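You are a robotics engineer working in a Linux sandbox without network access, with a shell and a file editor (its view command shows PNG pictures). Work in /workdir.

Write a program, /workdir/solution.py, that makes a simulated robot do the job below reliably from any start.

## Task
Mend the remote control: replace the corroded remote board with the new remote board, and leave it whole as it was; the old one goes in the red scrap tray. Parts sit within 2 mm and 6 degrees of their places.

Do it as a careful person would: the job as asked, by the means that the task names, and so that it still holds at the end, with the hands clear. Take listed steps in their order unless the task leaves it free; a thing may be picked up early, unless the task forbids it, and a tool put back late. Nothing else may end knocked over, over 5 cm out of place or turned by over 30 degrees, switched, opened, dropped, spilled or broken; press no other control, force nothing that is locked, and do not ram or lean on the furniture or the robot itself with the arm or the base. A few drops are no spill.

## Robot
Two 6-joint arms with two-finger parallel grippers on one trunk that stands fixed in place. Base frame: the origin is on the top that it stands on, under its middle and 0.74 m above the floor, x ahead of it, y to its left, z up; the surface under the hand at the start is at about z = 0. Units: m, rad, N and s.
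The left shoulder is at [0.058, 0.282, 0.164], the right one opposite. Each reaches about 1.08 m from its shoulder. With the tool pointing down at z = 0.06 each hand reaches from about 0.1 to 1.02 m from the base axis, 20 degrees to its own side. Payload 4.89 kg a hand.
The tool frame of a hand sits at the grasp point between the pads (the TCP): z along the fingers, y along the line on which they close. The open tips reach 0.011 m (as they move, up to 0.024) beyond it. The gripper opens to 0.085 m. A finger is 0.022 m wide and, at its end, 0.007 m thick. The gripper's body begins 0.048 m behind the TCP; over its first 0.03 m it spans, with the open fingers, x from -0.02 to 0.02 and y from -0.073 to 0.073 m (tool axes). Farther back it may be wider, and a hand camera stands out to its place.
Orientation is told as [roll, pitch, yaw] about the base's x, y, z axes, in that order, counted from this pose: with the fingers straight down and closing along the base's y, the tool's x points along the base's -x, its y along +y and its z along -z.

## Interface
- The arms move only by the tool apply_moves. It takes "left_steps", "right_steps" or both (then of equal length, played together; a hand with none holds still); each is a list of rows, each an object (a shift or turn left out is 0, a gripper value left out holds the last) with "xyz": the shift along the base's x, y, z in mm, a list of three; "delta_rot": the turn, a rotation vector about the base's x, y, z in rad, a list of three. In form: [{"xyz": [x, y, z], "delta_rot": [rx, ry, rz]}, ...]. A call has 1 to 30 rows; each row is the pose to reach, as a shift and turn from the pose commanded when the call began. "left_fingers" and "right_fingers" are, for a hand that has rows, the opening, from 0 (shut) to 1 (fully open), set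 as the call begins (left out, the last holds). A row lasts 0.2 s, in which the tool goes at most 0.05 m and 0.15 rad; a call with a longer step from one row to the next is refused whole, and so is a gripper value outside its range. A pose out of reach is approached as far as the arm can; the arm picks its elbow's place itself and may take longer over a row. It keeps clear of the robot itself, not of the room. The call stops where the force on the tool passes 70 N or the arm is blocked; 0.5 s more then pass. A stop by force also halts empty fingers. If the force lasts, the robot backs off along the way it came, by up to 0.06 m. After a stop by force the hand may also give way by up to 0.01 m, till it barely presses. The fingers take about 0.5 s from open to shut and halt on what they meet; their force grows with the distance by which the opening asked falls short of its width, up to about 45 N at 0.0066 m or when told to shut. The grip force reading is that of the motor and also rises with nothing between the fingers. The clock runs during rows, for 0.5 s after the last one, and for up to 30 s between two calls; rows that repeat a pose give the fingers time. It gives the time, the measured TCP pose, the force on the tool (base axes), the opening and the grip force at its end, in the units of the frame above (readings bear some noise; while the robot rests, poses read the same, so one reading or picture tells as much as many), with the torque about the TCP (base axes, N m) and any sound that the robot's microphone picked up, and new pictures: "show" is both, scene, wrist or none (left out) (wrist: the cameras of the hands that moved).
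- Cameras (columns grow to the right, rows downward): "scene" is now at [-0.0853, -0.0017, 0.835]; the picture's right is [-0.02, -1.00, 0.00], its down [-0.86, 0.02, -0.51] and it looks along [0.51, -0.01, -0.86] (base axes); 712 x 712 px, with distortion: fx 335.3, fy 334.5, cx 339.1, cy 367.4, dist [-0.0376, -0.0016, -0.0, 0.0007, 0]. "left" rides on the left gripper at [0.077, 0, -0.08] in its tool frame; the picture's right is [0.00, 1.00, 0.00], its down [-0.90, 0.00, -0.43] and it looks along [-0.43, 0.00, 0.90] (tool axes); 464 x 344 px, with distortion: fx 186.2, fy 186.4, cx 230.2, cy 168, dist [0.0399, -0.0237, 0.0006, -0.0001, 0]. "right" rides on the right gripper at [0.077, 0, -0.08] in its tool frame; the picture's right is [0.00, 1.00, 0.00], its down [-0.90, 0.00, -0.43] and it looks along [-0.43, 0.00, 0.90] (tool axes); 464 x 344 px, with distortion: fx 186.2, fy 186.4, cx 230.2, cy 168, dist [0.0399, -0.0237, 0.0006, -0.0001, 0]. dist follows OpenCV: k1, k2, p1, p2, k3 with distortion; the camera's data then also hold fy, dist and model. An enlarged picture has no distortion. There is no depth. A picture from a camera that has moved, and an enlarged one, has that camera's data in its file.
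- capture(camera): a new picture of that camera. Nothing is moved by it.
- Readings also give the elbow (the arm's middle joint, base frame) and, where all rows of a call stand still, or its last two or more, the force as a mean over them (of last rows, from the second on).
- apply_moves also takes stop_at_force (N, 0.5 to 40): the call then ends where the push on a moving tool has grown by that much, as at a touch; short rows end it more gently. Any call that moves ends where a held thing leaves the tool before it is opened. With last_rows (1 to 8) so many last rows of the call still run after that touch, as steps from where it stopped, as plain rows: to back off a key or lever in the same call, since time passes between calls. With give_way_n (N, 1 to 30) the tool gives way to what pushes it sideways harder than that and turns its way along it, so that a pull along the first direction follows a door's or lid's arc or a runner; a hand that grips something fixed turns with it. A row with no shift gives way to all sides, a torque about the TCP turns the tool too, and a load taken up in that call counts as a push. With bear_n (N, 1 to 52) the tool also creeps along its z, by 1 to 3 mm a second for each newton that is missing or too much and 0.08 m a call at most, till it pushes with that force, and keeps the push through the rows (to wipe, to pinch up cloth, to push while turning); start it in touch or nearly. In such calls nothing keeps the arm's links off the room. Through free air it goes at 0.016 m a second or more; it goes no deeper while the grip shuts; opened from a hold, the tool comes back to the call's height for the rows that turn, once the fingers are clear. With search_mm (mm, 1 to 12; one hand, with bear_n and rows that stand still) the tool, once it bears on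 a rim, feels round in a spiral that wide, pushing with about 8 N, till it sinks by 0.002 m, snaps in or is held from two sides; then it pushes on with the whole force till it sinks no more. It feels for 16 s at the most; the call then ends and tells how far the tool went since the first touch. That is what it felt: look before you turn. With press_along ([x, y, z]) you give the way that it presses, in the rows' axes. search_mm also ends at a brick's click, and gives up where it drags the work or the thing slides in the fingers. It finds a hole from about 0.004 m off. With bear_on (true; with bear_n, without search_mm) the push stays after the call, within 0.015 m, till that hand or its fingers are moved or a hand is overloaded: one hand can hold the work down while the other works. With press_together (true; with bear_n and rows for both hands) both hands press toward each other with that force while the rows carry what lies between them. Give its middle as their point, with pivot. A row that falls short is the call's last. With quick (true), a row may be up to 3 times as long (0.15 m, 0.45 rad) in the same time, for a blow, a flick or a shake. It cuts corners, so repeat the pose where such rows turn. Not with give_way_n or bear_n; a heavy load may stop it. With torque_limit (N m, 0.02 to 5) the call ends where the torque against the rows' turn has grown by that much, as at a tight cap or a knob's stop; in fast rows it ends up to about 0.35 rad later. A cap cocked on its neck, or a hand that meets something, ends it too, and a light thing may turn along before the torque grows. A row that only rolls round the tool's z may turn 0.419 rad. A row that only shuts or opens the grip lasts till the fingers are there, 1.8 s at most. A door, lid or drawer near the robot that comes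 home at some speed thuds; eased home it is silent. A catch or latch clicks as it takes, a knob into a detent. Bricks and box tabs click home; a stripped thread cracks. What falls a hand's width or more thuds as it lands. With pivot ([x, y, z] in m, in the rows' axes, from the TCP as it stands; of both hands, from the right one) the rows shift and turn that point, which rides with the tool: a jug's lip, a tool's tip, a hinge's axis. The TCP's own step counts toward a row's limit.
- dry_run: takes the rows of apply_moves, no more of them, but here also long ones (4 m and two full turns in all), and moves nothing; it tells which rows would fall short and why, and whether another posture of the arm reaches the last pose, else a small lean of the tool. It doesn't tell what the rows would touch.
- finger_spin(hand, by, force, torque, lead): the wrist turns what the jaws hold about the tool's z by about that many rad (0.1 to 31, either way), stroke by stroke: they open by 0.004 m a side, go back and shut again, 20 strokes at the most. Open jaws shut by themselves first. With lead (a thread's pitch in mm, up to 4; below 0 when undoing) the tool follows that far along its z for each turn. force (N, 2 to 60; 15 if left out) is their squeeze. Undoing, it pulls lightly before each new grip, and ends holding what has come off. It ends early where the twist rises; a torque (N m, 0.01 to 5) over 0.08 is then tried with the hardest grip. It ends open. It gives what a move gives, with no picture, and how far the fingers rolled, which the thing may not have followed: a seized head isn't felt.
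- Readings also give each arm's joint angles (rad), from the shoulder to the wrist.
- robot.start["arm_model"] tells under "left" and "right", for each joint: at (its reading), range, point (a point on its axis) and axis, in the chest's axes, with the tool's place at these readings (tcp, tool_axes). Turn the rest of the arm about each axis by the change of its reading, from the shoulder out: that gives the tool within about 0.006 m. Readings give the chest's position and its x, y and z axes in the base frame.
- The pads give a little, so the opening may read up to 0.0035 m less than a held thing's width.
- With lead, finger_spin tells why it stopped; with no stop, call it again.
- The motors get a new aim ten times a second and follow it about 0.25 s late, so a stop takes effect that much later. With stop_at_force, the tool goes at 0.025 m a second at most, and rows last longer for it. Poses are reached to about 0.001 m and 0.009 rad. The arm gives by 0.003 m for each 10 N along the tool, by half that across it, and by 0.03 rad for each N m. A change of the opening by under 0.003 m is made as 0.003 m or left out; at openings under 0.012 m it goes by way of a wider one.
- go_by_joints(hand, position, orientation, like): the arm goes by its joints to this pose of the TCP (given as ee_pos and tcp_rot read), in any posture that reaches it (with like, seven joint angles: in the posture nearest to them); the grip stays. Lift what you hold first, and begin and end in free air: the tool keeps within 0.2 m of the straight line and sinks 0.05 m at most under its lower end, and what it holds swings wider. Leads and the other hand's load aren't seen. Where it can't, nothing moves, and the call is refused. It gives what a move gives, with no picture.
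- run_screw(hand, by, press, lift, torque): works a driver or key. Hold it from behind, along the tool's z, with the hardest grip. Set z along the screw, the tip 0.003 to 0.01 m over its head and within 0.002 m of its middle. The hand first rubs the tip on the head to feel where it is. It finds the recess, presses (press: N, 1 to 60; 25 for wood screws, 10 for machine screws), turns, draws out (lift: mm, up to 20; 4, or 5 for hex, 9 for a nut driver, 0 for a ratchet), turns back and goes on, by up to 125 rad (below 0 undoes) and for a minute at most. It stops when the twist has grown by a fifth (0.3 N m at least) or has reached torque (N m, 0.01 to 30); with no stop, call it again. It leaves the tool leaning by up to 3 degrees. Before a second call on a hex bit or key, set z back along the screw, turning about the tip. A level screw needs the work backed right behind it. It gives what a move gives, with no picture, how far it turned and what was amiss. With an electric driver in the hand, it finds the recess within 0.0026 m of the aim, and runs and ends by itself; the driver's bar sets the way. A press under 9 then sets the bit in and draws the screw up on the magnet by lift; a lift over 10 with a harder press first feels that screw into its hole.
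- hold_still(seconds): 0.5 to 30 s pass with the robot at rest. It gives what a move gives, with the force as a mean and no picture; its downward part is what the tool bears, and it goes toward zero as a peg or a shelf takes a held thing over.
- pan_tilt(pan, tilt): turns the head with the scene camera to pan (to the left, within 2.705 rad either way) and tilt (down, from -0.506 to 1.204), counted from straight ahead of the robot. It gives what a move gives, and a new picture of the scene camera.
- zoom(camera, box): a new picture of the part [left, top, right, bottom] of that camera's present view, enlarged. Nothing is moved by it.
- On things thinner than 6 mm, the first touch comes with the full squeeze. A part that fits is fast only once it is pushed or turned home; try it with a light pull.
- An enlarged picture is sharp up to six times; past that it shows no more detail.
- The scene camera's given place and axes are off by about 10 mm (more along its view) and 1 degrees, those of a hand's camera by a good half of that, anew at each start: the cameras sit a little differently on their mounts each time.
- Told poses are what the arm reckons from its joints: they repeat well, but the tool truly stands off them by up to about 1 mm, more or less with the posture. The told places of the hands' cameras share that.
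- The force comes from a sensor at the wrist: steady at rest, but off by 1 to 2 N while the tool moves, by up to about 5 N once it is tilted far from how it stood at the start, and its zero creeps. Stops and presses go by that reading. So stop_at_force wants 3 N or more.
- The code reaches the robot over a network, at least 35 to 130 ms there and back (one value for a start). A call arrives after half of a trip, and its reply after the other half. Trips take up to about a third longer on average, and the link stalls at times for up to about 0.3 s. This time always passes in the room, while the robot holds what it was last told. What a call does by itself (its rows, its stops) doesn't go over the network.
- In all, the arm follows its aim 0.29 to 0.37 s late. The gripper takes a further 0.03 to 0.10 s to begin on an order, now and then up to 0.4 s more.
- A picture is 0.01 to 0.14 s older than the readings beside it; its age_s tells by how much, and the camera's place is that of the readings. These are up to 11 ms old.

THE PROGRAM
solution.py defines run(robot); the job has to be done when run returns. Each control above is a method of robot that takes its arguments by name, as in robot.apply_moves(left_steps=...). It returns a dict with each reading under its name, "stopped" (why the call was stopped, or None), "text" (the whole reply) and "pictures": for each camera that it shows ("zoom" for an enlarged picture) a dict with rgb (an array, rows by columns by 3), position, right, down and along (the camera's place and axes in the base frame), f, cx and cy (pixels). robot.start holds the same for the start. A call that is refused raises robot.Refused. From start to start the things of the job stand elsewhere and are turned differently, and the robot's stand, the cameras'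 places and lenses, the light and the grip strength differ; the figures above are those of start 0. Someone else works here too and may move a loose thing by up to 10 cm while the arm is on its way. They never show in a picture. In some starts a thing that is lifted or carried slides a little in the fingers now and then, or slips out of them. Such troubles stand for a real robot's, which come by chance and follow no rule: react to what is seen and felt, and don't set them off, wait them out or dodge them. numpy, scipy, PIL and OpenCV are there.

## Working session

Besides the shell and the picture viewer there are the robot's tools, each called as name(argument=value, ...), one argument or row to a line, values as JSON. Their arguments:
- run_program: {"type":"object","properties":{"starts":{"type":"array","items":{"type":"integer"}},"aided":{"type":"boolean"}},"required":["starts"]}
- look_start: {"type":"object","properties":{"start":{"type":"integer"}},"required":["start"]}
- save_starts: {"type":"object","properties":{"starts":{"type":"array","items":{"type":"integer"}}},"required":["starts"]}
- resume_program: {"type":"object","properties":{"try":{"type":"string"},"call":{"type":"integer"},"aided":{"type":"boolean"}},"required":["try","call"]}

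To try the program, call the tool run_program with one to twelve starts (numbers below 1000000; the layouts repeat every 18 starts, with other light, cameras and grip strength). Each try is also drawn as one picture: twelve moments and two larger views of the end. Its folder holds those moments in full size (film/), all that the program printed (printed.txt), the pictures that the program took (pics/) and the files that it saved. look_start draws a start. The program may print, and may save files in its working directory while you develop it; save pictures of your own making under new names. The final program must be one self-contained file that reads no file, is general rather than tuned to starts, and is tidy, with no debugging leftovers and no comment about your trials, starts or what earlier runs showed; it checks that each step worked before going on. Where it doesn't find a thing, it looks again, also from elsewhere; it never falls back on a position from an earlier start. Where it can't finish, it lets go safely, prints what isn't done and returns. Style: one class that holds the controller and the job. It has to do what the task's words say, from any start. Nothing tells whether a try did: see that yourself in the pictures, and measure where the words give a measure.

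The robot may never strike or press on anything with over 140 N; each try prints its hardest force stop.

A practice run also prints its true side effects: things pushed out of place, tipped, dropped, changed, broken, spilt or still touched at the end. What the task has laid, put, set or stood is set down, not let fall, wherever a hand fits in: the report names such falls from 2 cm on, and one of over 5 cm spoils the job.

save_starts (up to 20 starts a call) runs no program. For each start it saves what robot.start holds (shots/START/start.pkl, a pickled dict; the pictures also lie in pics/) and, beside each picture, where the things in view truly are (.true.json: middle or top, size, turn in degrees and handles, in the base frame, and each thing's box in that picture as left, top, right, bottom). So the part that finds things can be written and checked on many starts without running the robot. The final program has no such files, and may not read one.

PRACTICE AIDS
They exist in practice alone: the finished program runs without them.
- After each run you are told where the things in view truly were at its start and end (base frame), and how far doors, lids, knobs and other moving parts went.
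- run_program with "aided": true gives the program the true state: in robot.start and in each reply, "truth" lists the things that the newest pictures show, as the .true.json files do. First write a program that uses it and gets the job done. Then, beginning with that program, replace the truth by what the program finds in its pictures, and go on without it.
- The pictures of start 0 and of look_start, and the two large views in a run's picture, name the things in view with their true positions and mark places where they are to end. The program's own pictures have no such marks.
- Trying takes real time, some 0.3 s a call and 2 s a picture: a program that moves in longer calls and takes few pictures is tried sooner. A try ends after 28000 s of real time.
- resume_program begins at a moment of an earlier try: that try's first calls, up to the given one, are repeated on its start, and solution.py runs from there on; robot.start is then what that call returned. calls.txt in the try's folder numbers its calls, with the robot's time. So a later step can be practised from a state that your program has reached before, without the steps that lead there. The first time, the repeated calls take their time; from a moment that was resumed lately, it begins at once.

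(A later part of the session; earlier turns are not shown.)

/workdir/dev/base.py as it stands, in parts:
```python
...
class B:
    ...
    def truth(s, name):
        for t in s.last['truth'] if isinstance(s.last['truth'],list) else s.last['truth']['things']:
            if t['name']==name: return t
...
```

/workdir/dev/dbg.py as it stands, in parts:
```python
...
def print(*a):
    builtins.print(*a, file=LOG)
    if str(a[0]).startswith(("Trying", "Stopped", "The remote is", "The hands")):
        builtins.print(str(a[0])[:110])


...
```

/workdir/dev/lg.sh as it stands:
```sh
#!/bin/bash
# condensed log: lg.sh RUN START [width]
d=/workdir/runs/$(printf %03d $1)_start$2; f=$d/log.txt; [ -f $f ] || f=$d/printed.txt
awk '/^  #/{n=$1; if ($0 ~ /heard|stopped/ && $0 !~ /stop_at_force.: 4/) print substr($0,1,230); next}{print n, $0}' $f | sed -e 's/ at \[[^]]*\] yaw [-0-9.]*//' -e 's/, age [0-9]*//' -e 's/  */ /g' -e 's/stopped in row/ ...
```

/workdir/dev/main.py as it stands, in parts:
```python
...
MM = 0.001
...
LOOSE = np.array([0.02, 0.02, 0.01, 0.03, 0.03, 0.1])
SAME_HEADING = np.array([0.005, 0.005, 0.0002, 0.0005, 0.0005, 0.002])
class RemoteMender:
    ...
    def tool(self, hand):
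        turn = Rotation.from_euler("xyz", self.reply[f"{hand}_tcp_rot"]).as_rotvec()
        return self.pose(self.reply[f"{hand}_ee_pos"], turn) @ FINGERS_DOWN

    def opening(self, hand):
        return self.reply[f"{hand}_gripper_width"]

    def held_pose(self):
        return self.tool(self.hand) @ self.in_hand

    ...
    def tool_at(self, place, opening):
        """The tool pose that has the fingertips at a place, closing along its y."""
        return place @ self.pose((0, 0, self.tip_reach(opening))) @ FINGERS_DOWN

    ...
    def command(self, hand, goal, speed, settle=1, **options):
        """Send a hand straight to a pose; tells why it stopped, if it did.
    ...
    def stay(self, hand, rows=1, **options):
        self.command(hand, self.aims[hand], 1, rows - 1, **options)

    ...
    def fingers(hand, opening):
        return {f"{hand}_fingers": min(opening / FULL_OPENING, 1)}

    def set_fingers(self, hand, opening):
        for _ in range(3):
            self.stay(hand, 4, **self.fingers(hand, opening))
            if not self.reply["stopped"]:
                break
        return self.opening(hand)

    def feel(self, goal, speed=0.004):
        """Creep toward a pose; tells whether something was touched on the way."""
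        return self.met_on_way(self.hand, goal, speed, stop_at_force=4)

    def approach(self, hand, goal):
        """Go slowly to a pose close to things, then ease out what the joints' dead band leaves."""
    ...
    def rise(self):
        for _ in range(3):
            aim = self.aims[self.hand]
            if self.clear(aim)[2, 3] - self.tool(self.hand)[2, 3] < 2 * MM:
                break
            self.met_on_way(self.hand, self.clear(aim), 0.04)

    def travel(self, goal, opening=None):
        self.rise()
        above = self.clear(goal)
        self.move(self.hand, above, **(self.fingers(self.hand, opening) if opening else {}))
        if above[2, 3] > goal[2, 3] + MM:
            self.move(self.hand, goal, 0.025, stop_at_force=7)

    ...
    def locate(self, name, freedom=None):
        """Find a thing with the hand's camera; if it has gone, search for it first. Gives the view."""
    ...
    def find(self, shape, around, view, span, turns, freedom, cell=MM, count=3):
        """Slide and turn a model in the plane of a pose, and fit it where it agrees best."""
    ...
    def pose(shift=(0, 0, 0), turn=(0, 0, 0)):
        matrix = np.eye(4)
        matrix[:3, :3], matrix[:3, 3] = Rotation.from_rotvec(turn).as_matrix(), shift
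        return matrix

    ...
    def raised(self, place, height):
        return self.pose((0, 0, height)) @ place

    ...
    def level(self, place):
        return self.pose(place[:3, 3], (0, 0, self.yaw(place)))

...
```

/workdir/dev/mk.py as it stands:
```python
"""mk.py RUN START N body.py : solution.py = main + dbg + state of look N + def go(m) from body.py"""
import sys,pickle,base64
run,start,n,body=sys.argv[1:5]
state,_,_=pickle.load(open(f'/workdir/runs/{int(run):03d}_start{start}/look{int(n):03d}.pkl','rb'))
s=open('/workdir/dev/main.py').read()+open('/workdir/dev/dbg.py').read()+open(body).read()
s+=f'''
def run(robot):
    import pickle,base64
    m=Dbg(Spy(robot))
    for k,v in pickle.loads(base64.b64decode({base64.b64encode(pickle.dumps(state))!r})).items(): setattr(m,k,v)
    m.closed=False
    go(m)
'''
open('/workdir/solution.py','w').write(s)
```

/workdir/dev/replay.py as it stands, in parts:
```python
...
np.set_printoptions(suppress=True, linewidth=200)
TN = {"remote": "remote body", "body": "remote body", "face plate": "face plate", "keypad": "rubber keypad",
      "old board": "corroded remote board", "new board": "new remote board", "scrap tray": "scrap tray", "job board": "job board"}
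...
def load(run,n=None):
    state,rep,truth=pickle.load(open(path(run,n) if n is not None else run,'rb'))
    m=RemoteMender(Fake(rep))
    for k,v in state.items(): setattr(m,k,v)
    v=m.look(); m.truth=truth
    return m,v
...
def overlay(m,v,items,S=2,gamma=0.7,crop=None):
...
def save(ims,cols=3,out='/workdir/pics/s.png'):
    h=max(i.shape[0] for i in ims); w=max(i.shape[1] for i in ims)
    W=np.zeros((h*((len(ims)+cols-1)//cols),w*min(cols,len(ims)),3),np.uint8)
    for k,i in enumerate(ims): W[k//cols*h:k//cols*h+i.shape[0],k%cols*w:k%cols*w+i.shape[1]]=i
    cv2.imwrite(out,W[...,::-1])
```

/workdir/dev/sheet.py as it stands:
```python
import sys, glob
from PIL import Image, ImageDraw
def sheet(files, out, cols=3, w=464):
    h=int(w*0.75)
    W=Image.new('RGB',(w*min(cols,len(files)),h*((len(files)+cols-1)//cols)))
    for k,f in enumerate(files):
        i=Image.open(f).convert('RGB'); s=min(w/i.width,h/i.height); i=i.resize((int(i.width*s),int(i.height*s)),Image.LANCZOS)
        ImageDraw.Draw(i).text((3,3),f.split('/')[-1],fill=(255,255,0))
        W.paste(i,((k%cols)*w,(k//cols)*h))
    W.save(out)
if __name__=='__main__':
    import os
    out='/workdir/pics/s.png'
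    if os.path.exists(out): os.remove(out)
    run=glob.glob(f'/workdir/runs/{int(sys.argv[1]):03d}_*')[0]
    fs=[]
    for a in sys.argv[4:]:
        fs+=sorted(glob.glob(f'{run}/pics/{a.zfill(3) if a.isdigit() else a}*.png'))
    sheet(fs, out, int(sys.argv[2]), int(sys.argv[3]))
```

```bash
cd /workdir && f() { awk -v a=$2 -v b=$3 '/^  #/{n=substr($1,2)+0} n>=a&&n<=b' runs/$1/log.txt | sed -e 's/ at \[\([^]]*\)\]/ \1/' -e 's/  */ /g' -e 's/ (left hand)//' | cut -c1-190; }; echo 7; f 022_start7 63 66; f 022_start7 74 78;  f 022_start7 84 88; f 022_start7 94 100; echo 4; dev/lg.sh 22 4 150 | awk '/take the keypad/{f=1} /fit the new/{f=0} f'; echo 6; dev/lg.sh 22 6 150 | awk '/= fit the keypad/{f=1} /snap the/{f=0} f'
```

```text
7
 #63 108s l n1 [0.2951, 0.0553, 0.0563] [0.003, -0.005, -2.173] F[0.1, -0.3, 0.0] w0.0473 g0.0 {'show': 'wrist'} 
 ACCEPT [0.94, 0.31, 0.23] keypad 295.1 55.4 27.2 yaw -124.4 tilt 0.5 | ERR xy [0.1 1.4] z 0.2 yaw -0.4 (tilt 0, age 0)
 #64 110s l n4 [0.295, 0.0552, 0.0503] [0.003, -0.005, -2.173] F[0.2, -0.3, 0.1] w0.0473 g0.1 {'stop_at_force': 7} 
 #65 111s l n4 [0.2949, 0.0552, 0.0504] [0.0, 0.002, -2.173] F[-0.3, -0.2, 2.2] w0.0372 g12.5 {'left_fingers': 0.387} 
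 #66 113s l n4 [0.2949, 0.0552, 0.0504] [0.0, 0.002, -2.173] F[0.2, -0.3, -0.1] w0.0447 g0.1 {'left_fingers': 0.53} 
 #74 123s l n2 [0.2958, 0.0551, 0.0507] [0.0, 0.002, -2.171] F[0.2, -0.2, 0.2] w0.0468 g0.1 
 #75 124s l n2 [0.2949, 0.056, 0.0509] [0.0, 0.002, -2.171] F[0.2, -0.5, 0.1] w0.0468 g0.0 
 #76 125s l n2 [0.2957, 0.0552, 0.0506] [0.0, 0.002, -2.173] F[0.0, 0.1, 0.4] w0.0468 g0.0 
 #77 127s l n4 [0.2958, 0.0552, 0.0507] [0.0, 0.002, -2.173] F[0.1, -0.1, 0.1] w0.0364 g10.3 {'left_fingers': 0.387} 
 #78 129s l n4 [0.2958, 0.0552, 0.0507] [0.0, 0.002, -2.173] F[0.1, 0.0, 0.3] w0.0445 g0.0 {'left_fingers': 0.521} 
 #84 136s l n1 [0.2956, 0.055, 0.0561] [-0.001, -0.009, -2.178] F[0.0, -0.3, 0.1] w0.0473 g0.1 {'show': 'wrist'} 
 ACCEPT [0.95, 0.31, 0.23] keypad 295.5 55.1 27.3 yaw -124.6 tilt 0.2 | ERR xy [0.5 1.1] z 0.3 yaw -0.6 (tilt 0, age 0)
 #85 138s l n4 [0.2957, 0.0551, 0.0501] [-0.001, -0.009, -2.178] F[-0.2, -0.5, -0.1] w0.0473 g0.1 {'stop_at_force': 7} 
 #86 140s l n4 [0.2958, 0.0551, 0.0505] [-0.001, -0.009, -2.178] F[-0.2, -0.4, 0.5] w0.0341 g0.5 {'left_fingers': 0.387} 
 #87 141s l n4 [0.2957, 0.0551, 0.0686] [-0.001, -0.009, -2.178] F[0.1, -0.3, -0.5] w0.0341 g0.8 
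 #88 142s l n1 [0.2957, 0.0551, 0.0686] [-0.001, -0.009, -2.178] F[0.2, -0.2, -0.4] w0.0341 g1.0 {'show': 'wrist'} 
 HOLD [ 0.2 -0.2 23.8 -0.2 5.6 -0.2] keypad 295.5 55.2 44.8 yaw -124.8 tilt 0.2 | ERR xy [0.5 1.2] z 0.8 yaw 0.2 (tilt 0, age 0)
 #94 150s l n1 [0.215, -0.1371, 0.0626] [-0.002, -0.009, -1.609] F[0.6, -0.3, 0.2] w0.0341 g0.8 {'show': 'wrist'} 
 HOLD [-0.3 0.5 23.9 4.2 4.1 -0.4] keypad 215.4 -137.6 38.7 yaw -92.2 tilt 0.4 | ERR xy [0.4 1.4] z 0.7 yaw -0.2 (tilt 0, age 0)
 #95 152s l n7 [0.2139, -0.1372, 0.045] [-0.002, -0.009, -1.609] F[0.1, -0.7, -0.2] w0.0341 g0.3 {'stop_at_force': 7} 
 #96 153s l n1 [0.2139, -0.1372, 0.045] [-0.002, -0.009, -1.609] F[0.4, -0.5, 0.0] w0.0341 g0.4 
 #97 154s l n1 [0.2139, -0.1372, 0.045] [-0.002, -0.009, -1.609] F[0.3, -0.7, 0.0] w0.0341 g1.1 
Trying again to take the keypad out: the keypad slipped out of the fingers.
 #98 155s l n4 [0.2141, -0.1364, 0.0689] [-0.002, -0.009, -1.609] F[0.5, -0.5, -0.4] w0.0341 g1.1 
 #99 156s l n2 [0.2141, -0.1581, 0.0697] [0.004, 0.002, -1.609] F[0.4, -0.2, 0.0] w0.0853 g0.1 {'left_fingers': 1.0} 
 #100 157s l n1 [0.2142, -0.1581, 0.0697] [0.004, 0.002, -1.609] F[0.4, -0.2, -0.2] w0.0853 g0.0 {'show': 'wrist'} 
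 ACCEPT [0.96, 0.96, 0.17] keypad 215.2 -138.1 15.5 yaw -92.5 tilt 0.4 | ERR xy [0.2 0.9] z 0.5 yaw -0.5 (tilt 0, age 0)
4
#61 ===== take the keypad out
#63 ACCEPT [0.96, 0.27, 0.16] keypad tilt 0.3 | ERR xy [-1.1 0.9] z -0.0 yaw -0.1 (tilt 0)
#67 ACCEPT [1.0, 0.33, 0.26] keypad tilt 0.4 | ERR xy [-1.4 0.9] z -0.1 yaw -0.2 (tilt 0)
#72 HOLD [ 0.5 -0.8 22.8 -2.8 -0.4 -2.3] keypad tilt 0.3 | ERR xy [-1.5 1.1] z 0.1 yaw 0.0 (tilt 0)
#74 NOHOLD [ 0.5 -0.8 22.8 -2.8 -0.4 -2.3] keypad tilt 0.2 | ERR xy [-1.7 0.7] z 0.1 yaw -0.2 (tilt 0)
#74 ACCEPT [1.0, 0.34, 0.33] rest 1 tilt 0.0
#79 HOLD [ 0.2 -1.3 22.7 1.5 -2. -1.9] keypad tilt 0.4 | ERR xy [-1.9 0.9] z 0.1 yaw 0.0 (tilt 0)
#82 Trying again to take the keypad out: the keypad slipped out of the fingers.
#85 ACCEPT [0.97, 0.29, 0.18] keypad tilt 0.4 | ERR xy [-1.2 1.3] z -0.2 yaw 0.2 (tilt 0)
#89 ACCEPT [0.87, 0.37, 0.23] keypad tilt 0.1 | ERR xy [-1.4 1.1] z 0.0 yaw 0.3 (tilt 0)
#93 HOLD [ 0.2 -0.5 22.8 6. -0.6 2.1] keypad tilt 0.5 | ERR xy [-1.7 0.7] z 0.6 yaw 0.3 (tilt 1)
#95 NOHOLD [ 0.2 -0.5 22.8 6. -0.6 2.1] keypad tilt 0.2 | ERR xy [-1.8 0.3] z 0.4 yaw -0.1 (tilt 1)
#95 ACCEPT [1.0, 0.39, 0.24] rest 1 tilt 0.0
#98 HOLD [ -0. -1. 23.6 10.7 -20.6 3.8] keypad tilt 1.3 | ERR xy [-1.4 1.1] z -0.1 yaw -0.2 (tilt 1)
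#106 ACCEPT [0.97, 0.29, 0.29] keypad tilt 0.2 | ERR xy [-1.7 0.7] z -0.1 yaw -0.1 (tilt 0)
#106 ===== put the old board in the scrap tray
#108 ACCEPT [0.89, 0.34, 0.3] old board tilt 0.5 | ERR xy [-1.4 1.1] z -1.1 yaw 0.1 (tilt 0)
#112 ACCEPT [0.9, 0.31, 0.28] old board tilt 0.6 | ERR xy [-1.4 0.9] z -0.6 yaw 0.2 (tilt 0)
#120 HOLD [-0.4 -1.2 21.2 -0.7 -9.7 -7. ] old board tilt 0.4 | ERR xy [-1.4 0.7] z -0.9 yaw -0.5 (tilt 0)
 #121 198s l n15 [0.2976, 0.2387, 0.0687] [-0.005, 0.011, -0.182] F[-0.2, 0.1, -0.7] w0.0344 g0.1 [' 13 (left hand): the held thing left the tool; the
#123 Trying again to put the old board in the scrap tray: the old board slipped out of the fingers.
#125 REJECT [0.28, 0.28, 0.09] old board tilt 0.3 | ERR xy [-0.3 3.3] z -2.2 yaw 11.1 (tilt 0)
#125 REJECT [0.28, 0.28, 0.09] old board tilt 0.3 | ERR xy [-0.3 3.3] z -2.2 yaw 11.1 (tilt 0)
#125 REJECT [0.4, 0.18, 0.15] old board tilt 0.5 | ERR xy [-2.3 0.1] z -0.5 yaw 5.4 (tilt 0)
#125 REJECT [0.11, 0.06, 0.05] old board tilt 0.0 | ERR xy [12.2 13.7] z 13.2 yaw 9.6 (tilt 0)
#125 ACCEPT [0.83, 0.48, 0.35, 0.27] old board tilt 0.2 | ERR xy [-1.5 0.9] z -1.5 yaw 0.5 (tilt 0)
#127 ACCEPT [0.86, 0.39, 0.27] old board tilt 0.5 | ERR xy [-1.7 1. ] z -2.1 yaw 0.5 (tilt 0)
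#131 ACCEPT [0.89, 0.36, 0.27] old board tilt 0.1 | ERR xy [-1.4 1. ] z -1.5 yaw 0.5 (tilt 0)
#135 HOLD [ 0.5 0.1 23.3 1.2 -2.8 -0.2] old board tilt 0.2 | ERR xy [-2.2 0.1] z -0.7 yaw 0.5 (tilt 0)
 #136 221s l n5 [0.3082, 0.2583, 0.0713] [-0.003, 0.004, 0.035] F[-0.7, 0.1, -0.6] w0.0344 g0.1 [' 5 (left hand): the held thing left the tool; the co
#138 Trying again to put the old board in the scrap tray: the old board slipped out of the fingers.
#140 ACCEPT [0.87, 0.28, 0.27] old board tilt 0.3 | ERR xy [-1.2 0.7] z -1.5 yaw -0.0 (tilt 0)
#144 ACCEPT [0.89, 0.31, 0.26] old board tilt 0.3 | ERR xy [-0.7 0.5] z -1.4 yaw -0.1 (tilt 0)
#152 HOLD [ -0.4 0.2 23.7 -10.5 -2.4 -5.1] old board tilt 0.4 | ERR xy [-1.1 0.6] z -1.6 yaw 0.1 (tilt 0)
#154 HOLD [ -0.3 0.4 23.9 -16.8 -3.8 -4.6] old board tilt 0.3 | ERR xy [-2. -0.1] z -0.7 yaw -0.2 (tilt 0)
#154 ACCEPT [0.91, 0.51, 0.2] scrap tray tilt 0.0 | ERR xy [-1.4 0.3] z -0.4 yaw 0.1 (tilt 0)
#157 HOLD [ -0.6 0.5 23.8 -15.6 -3.5 -6.2] old board tilt 0.3 | ERR xy [-1.2 0.4] z -0.8 yaw 0.0 (tilt 1)
#163 ACCEPT [0.8, 0.57, 0.28] old board tilt 0.3 | ERR xy [-1.2 0.5] z -1.2 yaw -0.2 (tilt 0)
6
#123 ===== fit the keypad
#125 ACCEPT [1.0, 0.32, 0.29] body tilt 0.0 | ERR xy [ 1. -0.5] z -0.3 yaw 0.1 (tilt 0)
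#127 ACCEPT [0.94, 0.2, 0.19] keypad tilt 0.3 | ERR xy [ 1.2 -0.7] z 0.2 yaw -0.3 (tilt 0)
#131 ACCEPT [0.87, 0.23, 0.18] keypad tilt 0.3 | ERR xy [ 1.3 -0.4] z 0.2 yaw -0.2 (tilt 0)
#139 HOLD [-0.1 0.7 22.9 3.9 1.3 1.6] keypad tilt 0.1 | ERR xy [ 0.3 -0.6] z 0.9 yaw -0.5 (tilt 2)
#141 HOLD [ 0.4 0.9 22.1 -2. 11.6 5. ] keypad tilt 0.8 | ERR xy [ 1.2 -0.7] z 1.5 yaw -0.3 (tilt 2)
#141 ACCEPT [1.0, 0.82, 0.19] body tilt 0.0 | ERR xy [ 1. -0.4] z -0.3 yaw 0.1 (tilt 0)
#144 HOLD [ 0.2 1. 21.7 -9.8 14.8 4.8] keypad tilt 0.5 | ERR xy [ 0.6 -0.7] z 2.3 yaw 0.3 (tilt 1)
#148 Trying again to fit the keypad: the keypad stopped short of its seat.
#150 HOLD [ 0.5 0.8 22.1 -10.9 23. 6. ] keypad tilt 0.6 | ERR xy [ 0.6 -0.6] z 0.8 yaw 0.2 (tilt 0)
#152 HOLD [ 0. 0.8 21.9 -11.2 27.2 5.9] keypad tilt 0.4 | ERR xy [ 0.5 -0.6] z 1.5 yaw 0.1 (tilt 1)
#152 ACCEPT [1.0, 0.2] body tilt 0.0 | ERR xy [ 0.9 -0.4] z -0.4 yaw 0.1 (tilt 0)
#155 HOLD [ 0.5 0.7 22.1 -10.8 24. 5.5] keypad tilt 0.4 | ERR xy [ 0.3 -0.5] z 2.5 yaw 0.1 (tilt 1)
#160 Trying again to fit the keypad: the keypad stopped short of its seat.
#162 HOLD [ 0.4 0.8 23.3 -4.3 27.5 2.8] keypad tilt 0.4 | ERR xy [ 0.4 -0.7] z 0.9 yaw 0.3 (tilt 1)
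#164 HOLD [ 0.4 0.9 23.6 3.6 29.3 4. ] keypad tilt 0.3 | ERR xy [ 0.6 -0.2] z 0.9 yaw 0.2 (tilt 0)
#164 ACCEPT [1.0, 0.93, 0.21] body tilt 0.0 | ERR xy [ 1.1 -0. ] z -0.4 yaw 0.2 (tilt 0)
#167 HOLD [ 0.2 0.8 23.5 6.5 28.6 2.4] keypad tilt 0.5 | ERR xy [ 0.6 -0.5] z 0.6 yaw 0.3 (tilt 0)
#175 ACCEPT [0.95, 0.22, 0.15] keypad tilt 0.2 | ERR xy [ 0.8 -0.6] z 0.1 yaw 0.2 (tilt 0)
#175 ACCEPT [1.0, 0.29, 0.29] body tilt 0.0 | ERR xy [ 0.9 -0.4] z -0.5 yaw 0.1 (tilt 0)
```

```bash
cd /workdir && cat > dev/t2.py <<'EOF'
from replay import *
ims=[]
m,v=load((22,3),178)
f=m.find(m.shapes['face plate'],m.places['face plate'],v,(0.018,0.004),[0],LOOSE)
ims.append(overlay(m,v,[('face plate',f[0][0])]))
m,v=load((22,7),238)
f=m.find(m.shapes['body'],m.places['body'],v,(0.018,0.004),[0],SAME_HEADING)
ims.append(overlay(m,v,[('body',m.places['body']),('face plate',m.held_pose())]))
save(ims,2)
EOF
cd dev && python3 t2.py
```

```text
(no output)
```

View /workdir/pics/s.png

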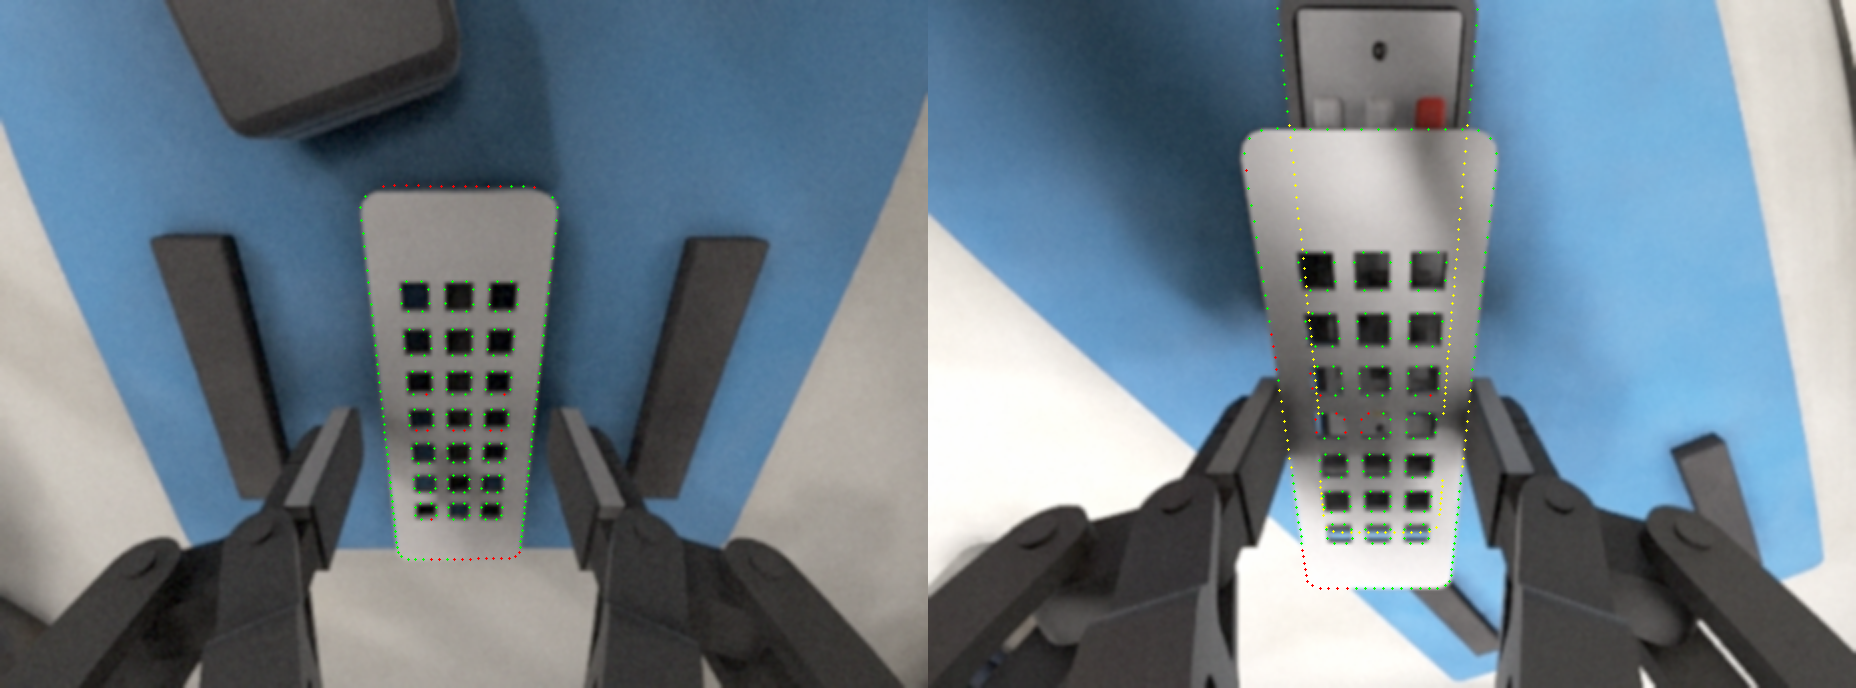

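```bash
cd /workdir && cat > dev/g1.py <<'EOF'

def go(m):
    m.locate("keypad"); place=m.level(m.places["keypad"]); place[2,3]=m.floor+0.020
    print("floor",m.floor)
    m.travel(m.tool_at(m.raised(place,0.012),0.038),0.044)
    for sq in (0.033,):
      for tips in (2.2,1.8,1.4,1.0,0.6,0.2,-0.2,-0.6,0.6,1.0,1.4,1.8):
        m.approach('left',m.tool_at(m.raised(place,0.008),0.038))
        m.approach('left',m.tool_at(m.raised(place,tips*MM),0.038))
        z0=m.tool('left')[2,3]
        out=[]
        m.stay('left',4,**m.fingers('left',sq)); out.append((m.opening('left'),m.reply['left_grip_force'],m.reply['left_force']))
        m.stay('left',8); out.append((m.opening('left'),m.reply['left_grip_force'],m.reply['left_force']))
        print("RES",sq,tips,round(z0*1000,1),round(m.tool('left')[2,3]*1000,1),out)
        m.set_fingers('left',0.044)
EOF
python3 dev/mk.py 22 7 58 dev/g1.py
```

```text
(no output)
```

resume_program(
  try="022_start7",
  call=58,
  aided=true,
)

```text
start 7: the program ran to its end; ended at 234 s after 87 calls; force stops 0; side effects: none; picture: runs/023_start7/film.png
truly, at the start (base frame, m): remote body middle [0.284, 0.037, 0.02], turned -124.0 degrees; new remote board middle [0.364, -0.142, 0.016], turned -92.0 degrees; rubber keypad middle [0.295, 0.054, 0.032], turned -124.0 degrees; face plate middle [0.295, 0.054, 0.026], turned -124.0 degrees; red scrap tray top [0.31, 0.28, 0.011], turned 88.0 degrees; remote control leaflet middle [0.544, -0.043, 0.133], turned -92.0 degrees; blue t-shirt middle [0.454, 0.701, 0.046], its own corners (two of the hem, then the upper outer ends) [[0.411, 0.603, 0.002], [0.43, 0.635, 0.001], [0.494, 0.605, 0.03], [0.479, 0.605, 0.004]], the middle of its top edge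 [0.475, 0.76, 0.079], 13% lying open; scrap tray middle [0.31, 0.28, 0.016], turned -92.0 degrees
truly, at the end (base frame, m): remote body middle [0.285, 0.036, 0.02], turned -125.0 degrees; new remote board middle [0.364, -0.142, 0.016], turned -92.0 degrees; rubber keypad middle [0.295, 0.053, 0.033], turned -123.0 degrees; face plate middle [0.289, -0.14, 0.013], turned -92.0 degrees; red scrap tray top [0.31, 0.28, 0.011], turned 88.0 degrees; job board middle [0.295, 0.07, 0.008], turned -92.0 degrees; scrap tray middle [0.31, 0.28, 0.016], turned -92.0 degrees; remote control leaflet middle [0.544, -0.043, 0.133], turned -92.0 degrees
```

```bash
cd /workdir && grep -h "RES\|floor" runs/023*/log.txt
```

```text
floor 0.007002252297953562
RES 0.033 2.2 52.1 52.1 [(0.0328, 1.3, [-0.4, 0.2, 2.8]), (0.0328, 0.1, [-0.4, 0.4, 2.7])]
RES 0.033 1.8 51.5 52.0 [(0.0333, 1.3, [0.1, -0.4, 1.6]), (0.0333, 0.7, [0.0, -0.4, 1.8])]
RES 0.033 1.4 50.9 51.7 [(0.0341, 6.0, [-1.2, 0.0, 2.3]), (0.0341, 5.9, [-0.8, 0.1, 2.5])]
RES 0.033 1.0 50.7 50.6 [(0.0335, 0.4, [0.7, -0.7, 0.2]), (0.0372, 14.0, [0.2, -0.5, 0.3])]
RES 0.033 0.6 50.5 50.6 [(0.0333, 0.7, [0.5, -0.6, 0.6]), (0.0333, 0.7, [0.7, -0.7, 0.9])]
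RES 0.033 0.2 49.9 50.2 [(0.032, 1.6, [0.2, -0.4, 0.8]), (0.032, 1.7, [0.1, -0.5, 1.1])]
RES 0.033 -0.2 49.3 50.3 [(0.0335, 2.1, [0.0, -0.4, 1.0]), (0.0335, 1.7, [0.1, -0.2, 1.0])]
RES 0.033 -0.6 49.0 49.5 [(0.0328, 0.0, [-0.3, -0.2, 0.9]), (0.038, 15.9, [0.0, -0.2, 0.1])]
RES 0.033 0.6 50.0 50.3 [(0.0335, 0.7, [0.3, -0.7, 1.0]), (0.0335, 1.4, [0.3, -0.5, 1.2])]
RES 0.033 1.0 51.1 50.2 [(0.0341, 1.0, [0.2, -0.5, 1.1]), (0.0341, 0.7, [0.2, -0.4, 1.2])]
RES 0.033 1.4 50.1 50.7 [(0.0335, 1.4, [0.1, -0.4, 0.0]), (0.0335, 1.4, [0.1, -0.3, -0.3])]
RES 0.033 1.8 51.5 51.8 [(0.032, 2.4, [-0.2, 0.1, 0.9]), (0.032, 1.3, [0.1, -0.3, 0.9])]
```

```bash
cd /workdir && dev/lg.sh 22 9 100 | grep -A2 "= take the keypad"; cat > dev/g1.py <<'EOF'

def go(m):
    def tz(): return m.robot.truth["rubber keypad"]["foot_top_z"][0]*1000, m.robot.truth.get("corroded remote board",{}).get("foot_top_z",[0])[0]*1000
    for rep in range(4):
      for sq,tips in ((0.036,0.2),(0.0348,0.2),(0.033,0.2),(0.0355,-0.3),(0.0348,0.7)):
        m.locate("keypad"); place=m.level(m.places["keypad"]); z=place[2,3]; place[2,3]=m.floor+0.020
        if abs(z-place[2,3])>0.003: print("RES lost"); return
        m.travel(m.tool_at(m.raised(place,0.012),0.038),0.045)
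        m.approach('left',m.tool_at(m.raised(place,tips*MM),0.038))
        g=m.aims['left']
        out=[]
        def rec(): out.append((m.opening('left'),m.reply['left_grip_force']))
        z0=m.tool('left')[2,3]
        m.stay('left',4,**m.fingers('left',sq)); rec()
        z1=m.tool('left')[2,3]
        m.command('left',m.raised(g,0.018),0.04); rec()
        for k in range(2):
            m.command('left',m.raised(g,0.018)@m.pose((0,0.12,0),(0,0,0.3)),0.18); rec()
            m.command('left',m.raised(g,0.018),0.18); rec()
        m.stay('left',show='wrist')
        print("RES",sq,tips,round(z0*1000,1),round(z1*1000,1),out,np.round(tz(),1))
        m.approach('left',m.raised(g,0.005)); m.feel(m.raised(g,-0.001))
        m.set_fingers('left',0.045); m.rise()
EOF
```

```text
#53 ===== take the keypad out
#55 ACCEPT [1.0, 0.23, 0.21] keypad tilt 0.4 | ERR xy [0. 0.7] z -0.1 yaw -0.1 (tilt 0)
#58 ACCEPT [0.97, 0.36, 0.25] keypad tilt 0.4 | ERR xy [-0.2 0.8] z 0.0 yaw -0.1 (tilt 0)
```

```bash
cd /workdir && python3 dev/mk.py 22 9 55 dev/g1.py
```

```text
(no output)
```

resume_program(
  try="022_start9",
  call=55,
  aided=true,
)

```text
start 9: the program ran to its end; ended at 134 s after 21 calls; force stops 0; side effects: none; picture: runs/024_start9/film.png
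truly, at the start (base frame, m): remote body middle [0.305, 0.049, 0.02], turned -116.0 degrees; new remote board middle [0.423, -0.212, 0.016], turned -90.0 degrees; rubber keypad middle [0.314, 0.067, 0.032], turned -116.0 degrees; face plate middle [0.314, 0.067, 0.026], turned -116.0 degrees; red scrap tray top [0.356, 0.208, 0.011], turned 90.0 degrees; remote control leaflet middle [0.619, 0.057, 0.133], turned -89.0 degrees; blue t-shirt middle [0.504, 0.651, 0.046], its own corners (two of the hem, then the upper outer ends) [[0.461, 0.553, 0.002], [0.48, 0.585, 0.001], [0.544, 0.555, 0.03], [0.529, 0.555, 0.004]], the middle of its top edge [0.525, 0.71, 0.079], 13% lying open; scrap tray middle [0.356, 0.208, 0.016], turned -90.0 degrees; job board middle [0.347, -0.002, 0.008], turned -90.0 degrees
truly, at the end (base frame, m): remote body middle [0.305, 0.049, 0.02], turned -116.0 degrees; new remote board middle [0.423, -0.212, 0.016], turned -90.0 degrees; rubber keypad middle [0.424, 0.013, 0.012], turned -133.0 degrees; face plate middle [0.348, -0.213, 0.013], turned -90.0 degrees; corroded remote board middle [0.313, 0.067, 0.026], turned -116.0 degrees; red scrap tray top [0.356, 0.208, 0.011], turned 90.0 degrees; job board middle [0.347, -0.002, 0.008], turned -90.0 degrees; remote control leaflet middle [0.619, 0.057, 0.133], turned -89.0 degrees; scrap tray middle [0.356, 0.208, 0.016], turned -90.0 degrees
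```

```bash
cd /workdir && grep -h "RES\|floor" runs/024*/log.txt; grep -c "left the tool" runs/024*/log.txt
```

```text
RES 0.036 0.2 49.5 49.5 [(0.0365, 0.2), (0.0365, 0.5), (0.036, 0.0), (0.036, 0.1), (0.036, 0.1), (0.036, 0.0)] [ 7. 25.]
RES lost
0
```

```bash
cd /workdir && cat > dev/g1.py <<'EOF'

def go(m):
    def tz(): return m.robot.truth["rubber keypad"]["foot_top_z"][0]*1000
    for rep in range(4):
      for sq,tips in ((0.030,0.2),(0.027,0.2),(0.033,0.2),(0.024,0.2),(0.030,0.7)):
        m.locate("keypad"); place=m.level(m.places["keypad"]); z=place[2,3]
        place[2,3]=m.floor+(0.020 if z>0.02 else 0)
        if abs(z-place[2,3])>0.003: print("RES lost"); return
        m.travel(m.tool_at(m.raised(place,0.012),0.038),0.045)
        m.approach('left',m.tool_at(m.raised(place,tips*MM),0.038))
        g=m.aims['left']
        out=[]
        def rec(): out.append((round(m.opening('left')*1000,1),m.reply['left_grip_force']))
        z0=m.tool('left')[2,3]
        m.stay('left',4,**m.fingers('left',sq)); rec()
        z1=m.tool('left')[2,3]; fz=m.reply['left_force'][2]
        m.command('left',m.raised(g,0.018),0.04); rec()
        for k in range(2):
            m.command('left',m.raised(g,0.018)@m.pose((0,-0.1,0),(0,0,0.2)),0.18); rec()
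            m.command('left',m.raised(g,0.018),0.18); rec()
        m.stay('left',show='wrist')
        print("RES",sq,tips,round(z0*1000,1),round(z1*1000,1),fz,out,np.round(tz(),1))
        m.approach('left',m.raised(g,0.005)); m.feel(m.raised(g,-0.001))
        m.set_fingers('left',0.045); m.rise()
EOF
python3 dev/mk.py 22 9 55 dev/g1.py
```

```text
(no output)
```

resume_program(
  try="022_start9",
  call=55,
  aided=true,
)

```text
start 9: the program ran to its end; ended at 187 s after 53 calls; force stops 0; side effects: rc keys is still touched; picture: runs/025_start9/film.png
truly, at the start (base frame, m): remote body middle [0.305, 0.049, 0.02], turned -116.0 degrees; new remote board middle [0.423, -0.212, 0.016], turned -90.0 degrees; rubber keypad middle [0.314, 0.067, 0.032], turned -116.0 degrees; face plate middle [0.314, 0.067, 0.026], turned -116.0 degrees; red scrap tray top [0.356, 0.208, 0.011], turned 90.0 degrees; remote control leaflet middle [0.619, 0.057, 0.133], turned -89.0 degrees; blue t-shirt middle [0.504, 0.651, 0.046], its own corners (two of the hem, then the upper outer ends) [[0.461, 0.553, 0.002], [0.48, 0.585, 0.001], [0.544, 0.555, 0.03], [0.529, 0.555, 0.004]], the middle of its top edge [0.525, 0.71, 0.079], 13% lying open; scrap tray middle [0.356, 0.208, 0.016], turned -90.0 degrees; job board middle [0.347, -0.002, 0.008], turned -90.0 degrees
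truly, at the end (base frame, m): remote body middle [0.309, 0.047, 0.02], turned -117.0 degrees; new remote board middle [0.423, -0.212, 0.016], turned -90.0 degrees; rubber keypad middle [0.304, 0.094, 0.142], turned 57.0 degrees; face plate middle [0.348, -0.213, 0.013], turned -90.0 degrees; corroded remote board middle [0.319, 0.065, 0.026], turned -117.0 degrees; red scrap tray top [0.356, 0.208, 0.011], turned 90.0 degrees; job board middle [0.347, -0.002, 0.008], turned -90.0 degrees; scrap tray middle [0.356, 0.208, 0.016], turned -90.0 degrees; remote control leaflet middle [0.619, 0.057, 0.133], turned -89.0 degrees
```

```bash
cd /workdir && grep -h "RES\|floor" runs/025*/log.txt; grep -c "left the tool" runs/025*/log.txt
```

```text
RES 0.03 0.2 50.1 50.1 0.2 [(37.7, 20.2), (37.7, 20.0), (37.7, 20.5), (37.7, 20.3), (37.7, 20.9), (37.7, 20.5)] 44.0
RES 0.027 0.2 49.8 51.6 6.0 [(31.7, 10.9), (31.7, 11.4), (31.7, 12.1), (31.7, 11.7), (31.7, 12.1), (31.7, 12.1)] 41.0
RES lost
0
```

```bash
cd /workdir && sed -e 's/  */ /g' -e 's/ (left hand)//' runs/025_start9/log.txt | cut -c1-180 | sed -n 1,62p; ls runs/025_start9/pics; python3 dev/sheet.py 25 3 600 '*left'
```

```text
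 #1 103s l n2 [0.3055, 0.0498, 0.0701] [0.002, 0.002, -2.019] F[-0.2, 0.3, -0.2] w0.0852 g0.2 {'left_fingers': 1.0} 
 #2 104s l n1 [0.3055, 0.0498, 0.0701] [0.002, 0.002, -2.019] F[-0.6, 0.2, -0.1] w0.0852 g0.0 {'show': 'wrist'} 
 ACCEPT [1.0, 0.23, 0.18] keypad at [313.6 67.8 26.8] yaw -116.1 tilt 0.4 | ERR xy [-0.4 0.8] z -0.2 yaw -0.1 (tilt 0, age 0)
 #3 106s l n2 [0.3132, 0.0678, 0.0688] [0.001, 0.0, -2.03] F[-0.4, -0.5, -0.1] w0.0451 g0.0 {'left_fingers': 0.528} 
 #4 107s l n3 [0.3139, 0.0676, 0.062] [0.0, 0.002, -2.028] F[-0.3, 0.3, 0.2] w0.0451 g0.0 {'stop_at_force': 7} 
 #5 109s l n5 [0.3136, 0.0676, 0.0501] [0.0, 0.002, -2.028] F[-0.1, 0.1, 0.3] w0.0451 g0.1 {'stop_at_force': 7} 
 #6 111s l n4 [0.3136, 0.0676, 0.0501] [0.001, 0.002, -2.028] F[0.0, 0.0, 0.2] w0.0377 g20.2 {'left_fingers': 0.352} 
 #7 112s l n4 [0.3137, 0.0677, 0.0681] [0.001, 0.002, -2.028] F[-0.1, -0.3, -0.1] w0.0377 g20.0 
 #8 114s l n4 [0.2243, 0.1122, 0.0674] [-0.002, 0.0, -2.227] F[0.2, 0.2, 0.1] w0.0377 g20.5 
 #9 115s l n4 [0.3137, 0.0671, 0.0682] [0.0, 0.0, -2.026] F[-0.1, 0.2, -0.4] w0.0377 g20.3 
 #10 117s l n4 [0.2236, 0.112, 0.0677] [-0.002, 0.002, -2.225] F[0.0, -0.4, 0.1] w0.0377 g20.9 
 #11 118s l n4 [0.3139, 0.0673, 0.0673] [0.001, -0.001, -2.027] F[-0.2, -0.3, 0.1] w0.0377 g20.5 
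 #12 119s l n1 [0.3138, 0.0674, 0.0673] [0.0, -0.001, -2.027] F[-0.3, -0.2, 0.3] w0.0377 g20.5 {'show': 'wrist'} 
RES 0.03 0.2 50.1 50.1 0.2 [(37.7, 20.2), (37.7, 20.0), (37.7, 20.5), (37.7, 20.3), (37.7, 20.9), (37.7, 20.5)] 44.0
 #13 121s l n6 [0.3139, 0.0684, 0.055] [0.0, -0.001, -2.027] F[-0.1, 0.3, 0.1] w0.0377 g20.4 {'stop_at_force': 7} 
 #14 122s l n2 [0.3139, 0.0684, 0.055] [0.0, -0.001, -2.027] F[-0.3, 0.2, 0.1] w0.0377 g20.7 
 #15 124s l n2 [0.3127, 0.0674, 0.0548] [0.0, -0.001, -2.027] F[-0.1, -0.4, -0.3] w0.0377 g20.2 
 #16 125s l n2 [0.314, 0.0675, 0.0549] [0.0, -0.001, -2.027] F[-0.4, -0.4, -0.4] w0.0377 g20.3 
 #17 127s l n9 [0.3135, 0.0673, 0.05] [0.002, 0.002, -2.026] F[-0.1, 0.0, 3.1] w0.0377 g20.0 {'stop_at_force': 4} 
 #18 129s l n4 [0.3136, 0.0675, 0.0489] [0.002, 0.002, -2.026] F[0.0, -0.3, -0.2] w0.0456 g0.0 {'left_fingers': 0.528} 
 #19 130s l n4 [0.3133, 0.0676, 0.0688] [0.002, 0.002, -2.026] F[0.3, 0.5, -0.6] w0.0456 g0.1 
 #20 131s l n2 [0.3045, 0.049, 0.0696] [0.002, 0.002, -2.026] F[0.0, 0.2, 0.1] w0.0852 g0.0 {'left_fingers': 1.0} 
 #21 132s l n1 [0.3045, 0.0491, 0.0697] [0.002, 0.002, -2.026] F[0.0, 0.3, 0.2] w0.0852 g0.0 {'show': 'wrist'} 
 ACCEPT [1.0, 0.22, 0.2] keypad at [313.4 67.6 26.9] yaw -116.0 tilt 0.5 | ERR xy [0.4 0.6] z -0.1 yaw -0.0 (tilt 0, age 0)
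 #22 134s l n2 [0.313, 0.0679, 0.0687] [0.002, 0.0, -2.026] F[0.0, -0.3, 0.0] w0.0451 g0.0 {'left_fingers': 0.528} 
 #23 135s l n3 [0.3134, 0.0677, 0.0618] [0.002, 0.002, -2.026] F[-0.3, 0.3, -0.1] w0.0451 g0.1 {'stop_at_force': 7} 
 #24 137s l n5 [0.3134, 0.0679, 0.0498] [0.002, 0.002, -2.026] F[-0.3, 0.3, 0.2] w0.0451 g0.0 {'stop_at_force': 7} 
 #25 139s l n4 [0.3134, 0.0676, 0.0516] [-0.004, 0.0, -2.026] F[-0.8, -0.2, 6.0] w0.0317 g10.9 {'left_fingers': 0.317} 
 #26 140s l n4 [0.314, 0.068, 0.0662] [-0.002, 0.0, -2.026] F[0.0, -0.2, -0.4] w0.0317 g11.4 
 #27 142s l n4 [0.2234, 0.1111, 0.0673] [0.007, -0.002, -2.225] F[0.2, -0.2, -0.4] w0.0317 g12.1 
 #28 143s l n4 [0.3137, 0.0672, 0.0681] [0.0, 0.0, -2.026] F[-0.4, 0.3, -0.2] w0.0317 g11.7 
 #29 145s l n4 [0.2229, 0.1113, 0.0678] [0.0, 0.0, -2.223] F[0.1, 0.5, -0.2] w0.0317 g12.1 
 #30 146s l n4 [0.3129, 0.0675, 0.0672] [0.005, 0.002, -2.023] F[-0.5, -0.2, -0.4] w0.0317 g12.1 
 #31 147s l n1 [0.3127, 0.0675, 0.0672] [0.005, 0.002, -2.025] F[-0.4, -0.2, -0.3] w0.0317 g12.5 {'show': 'wrist'} 
RES 0.027 0.2 49.8 51.6 6.0 [(31.7, 10.9), (31.7, 11.4), (31.7, 12.1), (31.7, 11.7), (31.7, 12.1), (31.7, 12.1)] 41.0
 #32 149s l n6 [0.3135, 0.0677, 0.0546] [0.005, 0.002, -2.025] F[-0.1, 0.3, -0.3] w0.0317 g11.7 {'stop_at_force': 7} 
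 #33 152s l n9 [0.3132, 0.0675, 0.0518] [0.002, -0.002, -2.025] F[0.1, -0.8, 0.4] w0.0317 g13.1 {'stop_at_force': 4} ['stopped in row 8: the force on the tool changed by as much']
 #34 153s l n4 [0.3131, 0.0675, 0.052] [0.002, 0.0, -2.023] F[-0.7, -0.6, 0.8] w0.0449 g0.1 {'left_fingers': 0.528} 
 #35 155s l n4 [0.3133, 0.0675, 0.069] [0.004, -0.002, -2.025] F[0.1, -0.2, -0.5] w0.0449 g0.0 
 #36 156s l n2 [0.3046, 0.0498, 0.0695] [0.002, 0.0, -2.025] F[0.0, -0.1, -0.2] w0.0847 g0.0 {'left_fingers': 1.0} 
 #37 157s l n1 [0.3046, 0.0498, 0.0695] [0.002, -0.002, -2.025] F[-0.1, -0.1, 0.0] w0.0847 g0.0 {'show': 'wrist'} 
 REJECT [0.3, 0.29, 0.23] keypad at [319. 65.8 24.1] yaw -117.0 tilt 0.5 | ERR xy [-10. 27.8] z -31.9 yaw 1.0 (tilt 2, age 0)
 REJECT [0.24, 0.21, 0.21] keypad at [314.3 59.3 7.2] yaw -117.0 tilt 0.1 | ERR xy [-14.7 21.3] z -48.8 yaw 1.0 (tilt 2, age 0)
 REJECT [0.29, 0.24, 0.2] keypad at [318.9 66.1 20.1] yaw -117.4 tilt 2.7 | ERR xy [-10.1 28.1] z -35.9 yaw 0.6 (tilt 2, age 0)
 REJECT [0.3, 0.23, 0.2] keypad at [319. 65.8 24.1] yaw -117.0 tilt 0.5 | ERR xy [-10. 27.8] z -31.9 yaw 1.0 (tilt 2, age 0)
 REJECT [0.34, 0.2, 0.18, 0.15] keypad at [318.9 66.1 20.1] yaw 62.7 tilt 2.7 | ERR xy [-10.1 28.1] z -35.9 yaw 0.7 (tilt 2, age 0)
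 #38 160s l n6 [0.304, 0.0498, 0.2193] [0.004, -0.002, -2.025] F[-0.6, 0.0, -0.3] w0.0847 g0.1 
 #39 164s l n18 [0.5006, 0.4196, 0.3398] [-0.001, -0.002, 0.003] F[-0.4, -0.1, -0.2] w0.0847 g0.0 
 #40 pan_tilt 
 #41 zoom 
 REJECT [0.44, 0.33, 0.32, 0.29] keypad at [311.5 83.5 26.6] yaw -116.5 tilt 1.5 | ERR xy [-188.5 -363.5] z -299.4 yaw -24.5 (tilt 1, age 0)
 #42 pan_tilt 
 #43 zoom 
 REJECT [0.42, 0.33, 0.31, 0.25] keypad at [308. 80.3 24.7] yaw -116.4 tilt 1.4 | ERR xy [-192. -366.7] z -301.3 yaw -24.4 (tilt 2, age 0)
 #44 pan_tilt 
 #45 zoom 
 ACCEPT [0.6, 0.36, 0.31, 0.2] keypad at [316.6 86.2 27.3] yaw 63.7 tilt 1.8 | ERR xy [-183.4 -360.8] z -297.7 yaw -23.3 (tilt 2, age 0)
 #46 176s l n14 [0.3246, 0.1039, 0.0899] [0.002, -0.004, 1.113] F[0.2, 0.0, 0.0] w0.0847 g0.2 {'left_fingers': 1.0} 
 #47 177s l n1 [0.3249, 0.1041, 0.0899] [0.002, -0.004, 1.113] F[0.0, -0.3, -0.2] w0.0847 g0.0 {'show': 'wrist'} 
 REJECT [0.56, 0.17, 0.16] keypad at [318.9 65.8 24.3] yaw 62.9 tilt 0.5 | ERR xy [ 17.9 -49.2] z -51.7 yaw 2.9 (tilt 1, age 0)
 REJECT [0.23, 0.23, 0.21] keypad at [325.4 82.3 1.3] yaw 62.8 tilt 0.4 | ERR xy [ 24.4 -32.7] z -74.7 yaw 2.8 (tilt 1, age 0)
 REJECT [0.56, 0.56, 0.28] keypad at [318.9 65.8 24.2] yaw 62.9 tilt 0.5 | ERR xy [ 17.9 -49.2] z -51.8 yaw 2.9 (tilt 1, age 0)
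072_left.json
072_left.png
074_left.json
074_left.png
086_left.json
086_left.png
097_left.json
097_left.png
109_left.json
109_left.png
116_left.json
116_left.png
120_scene.json
120_scene.png
121_zoom.json
121_zoom.png
122_scene.json
122_scene.png
123_zoom.json
123_zoom.png
124_scene.json
124_scene.png
125_zoom.json
125_zoom.png
127_left.json
127_left.png
129_left.json
129_left.png
132_left.json
132_left.png
134_left.json
134_left.png
```

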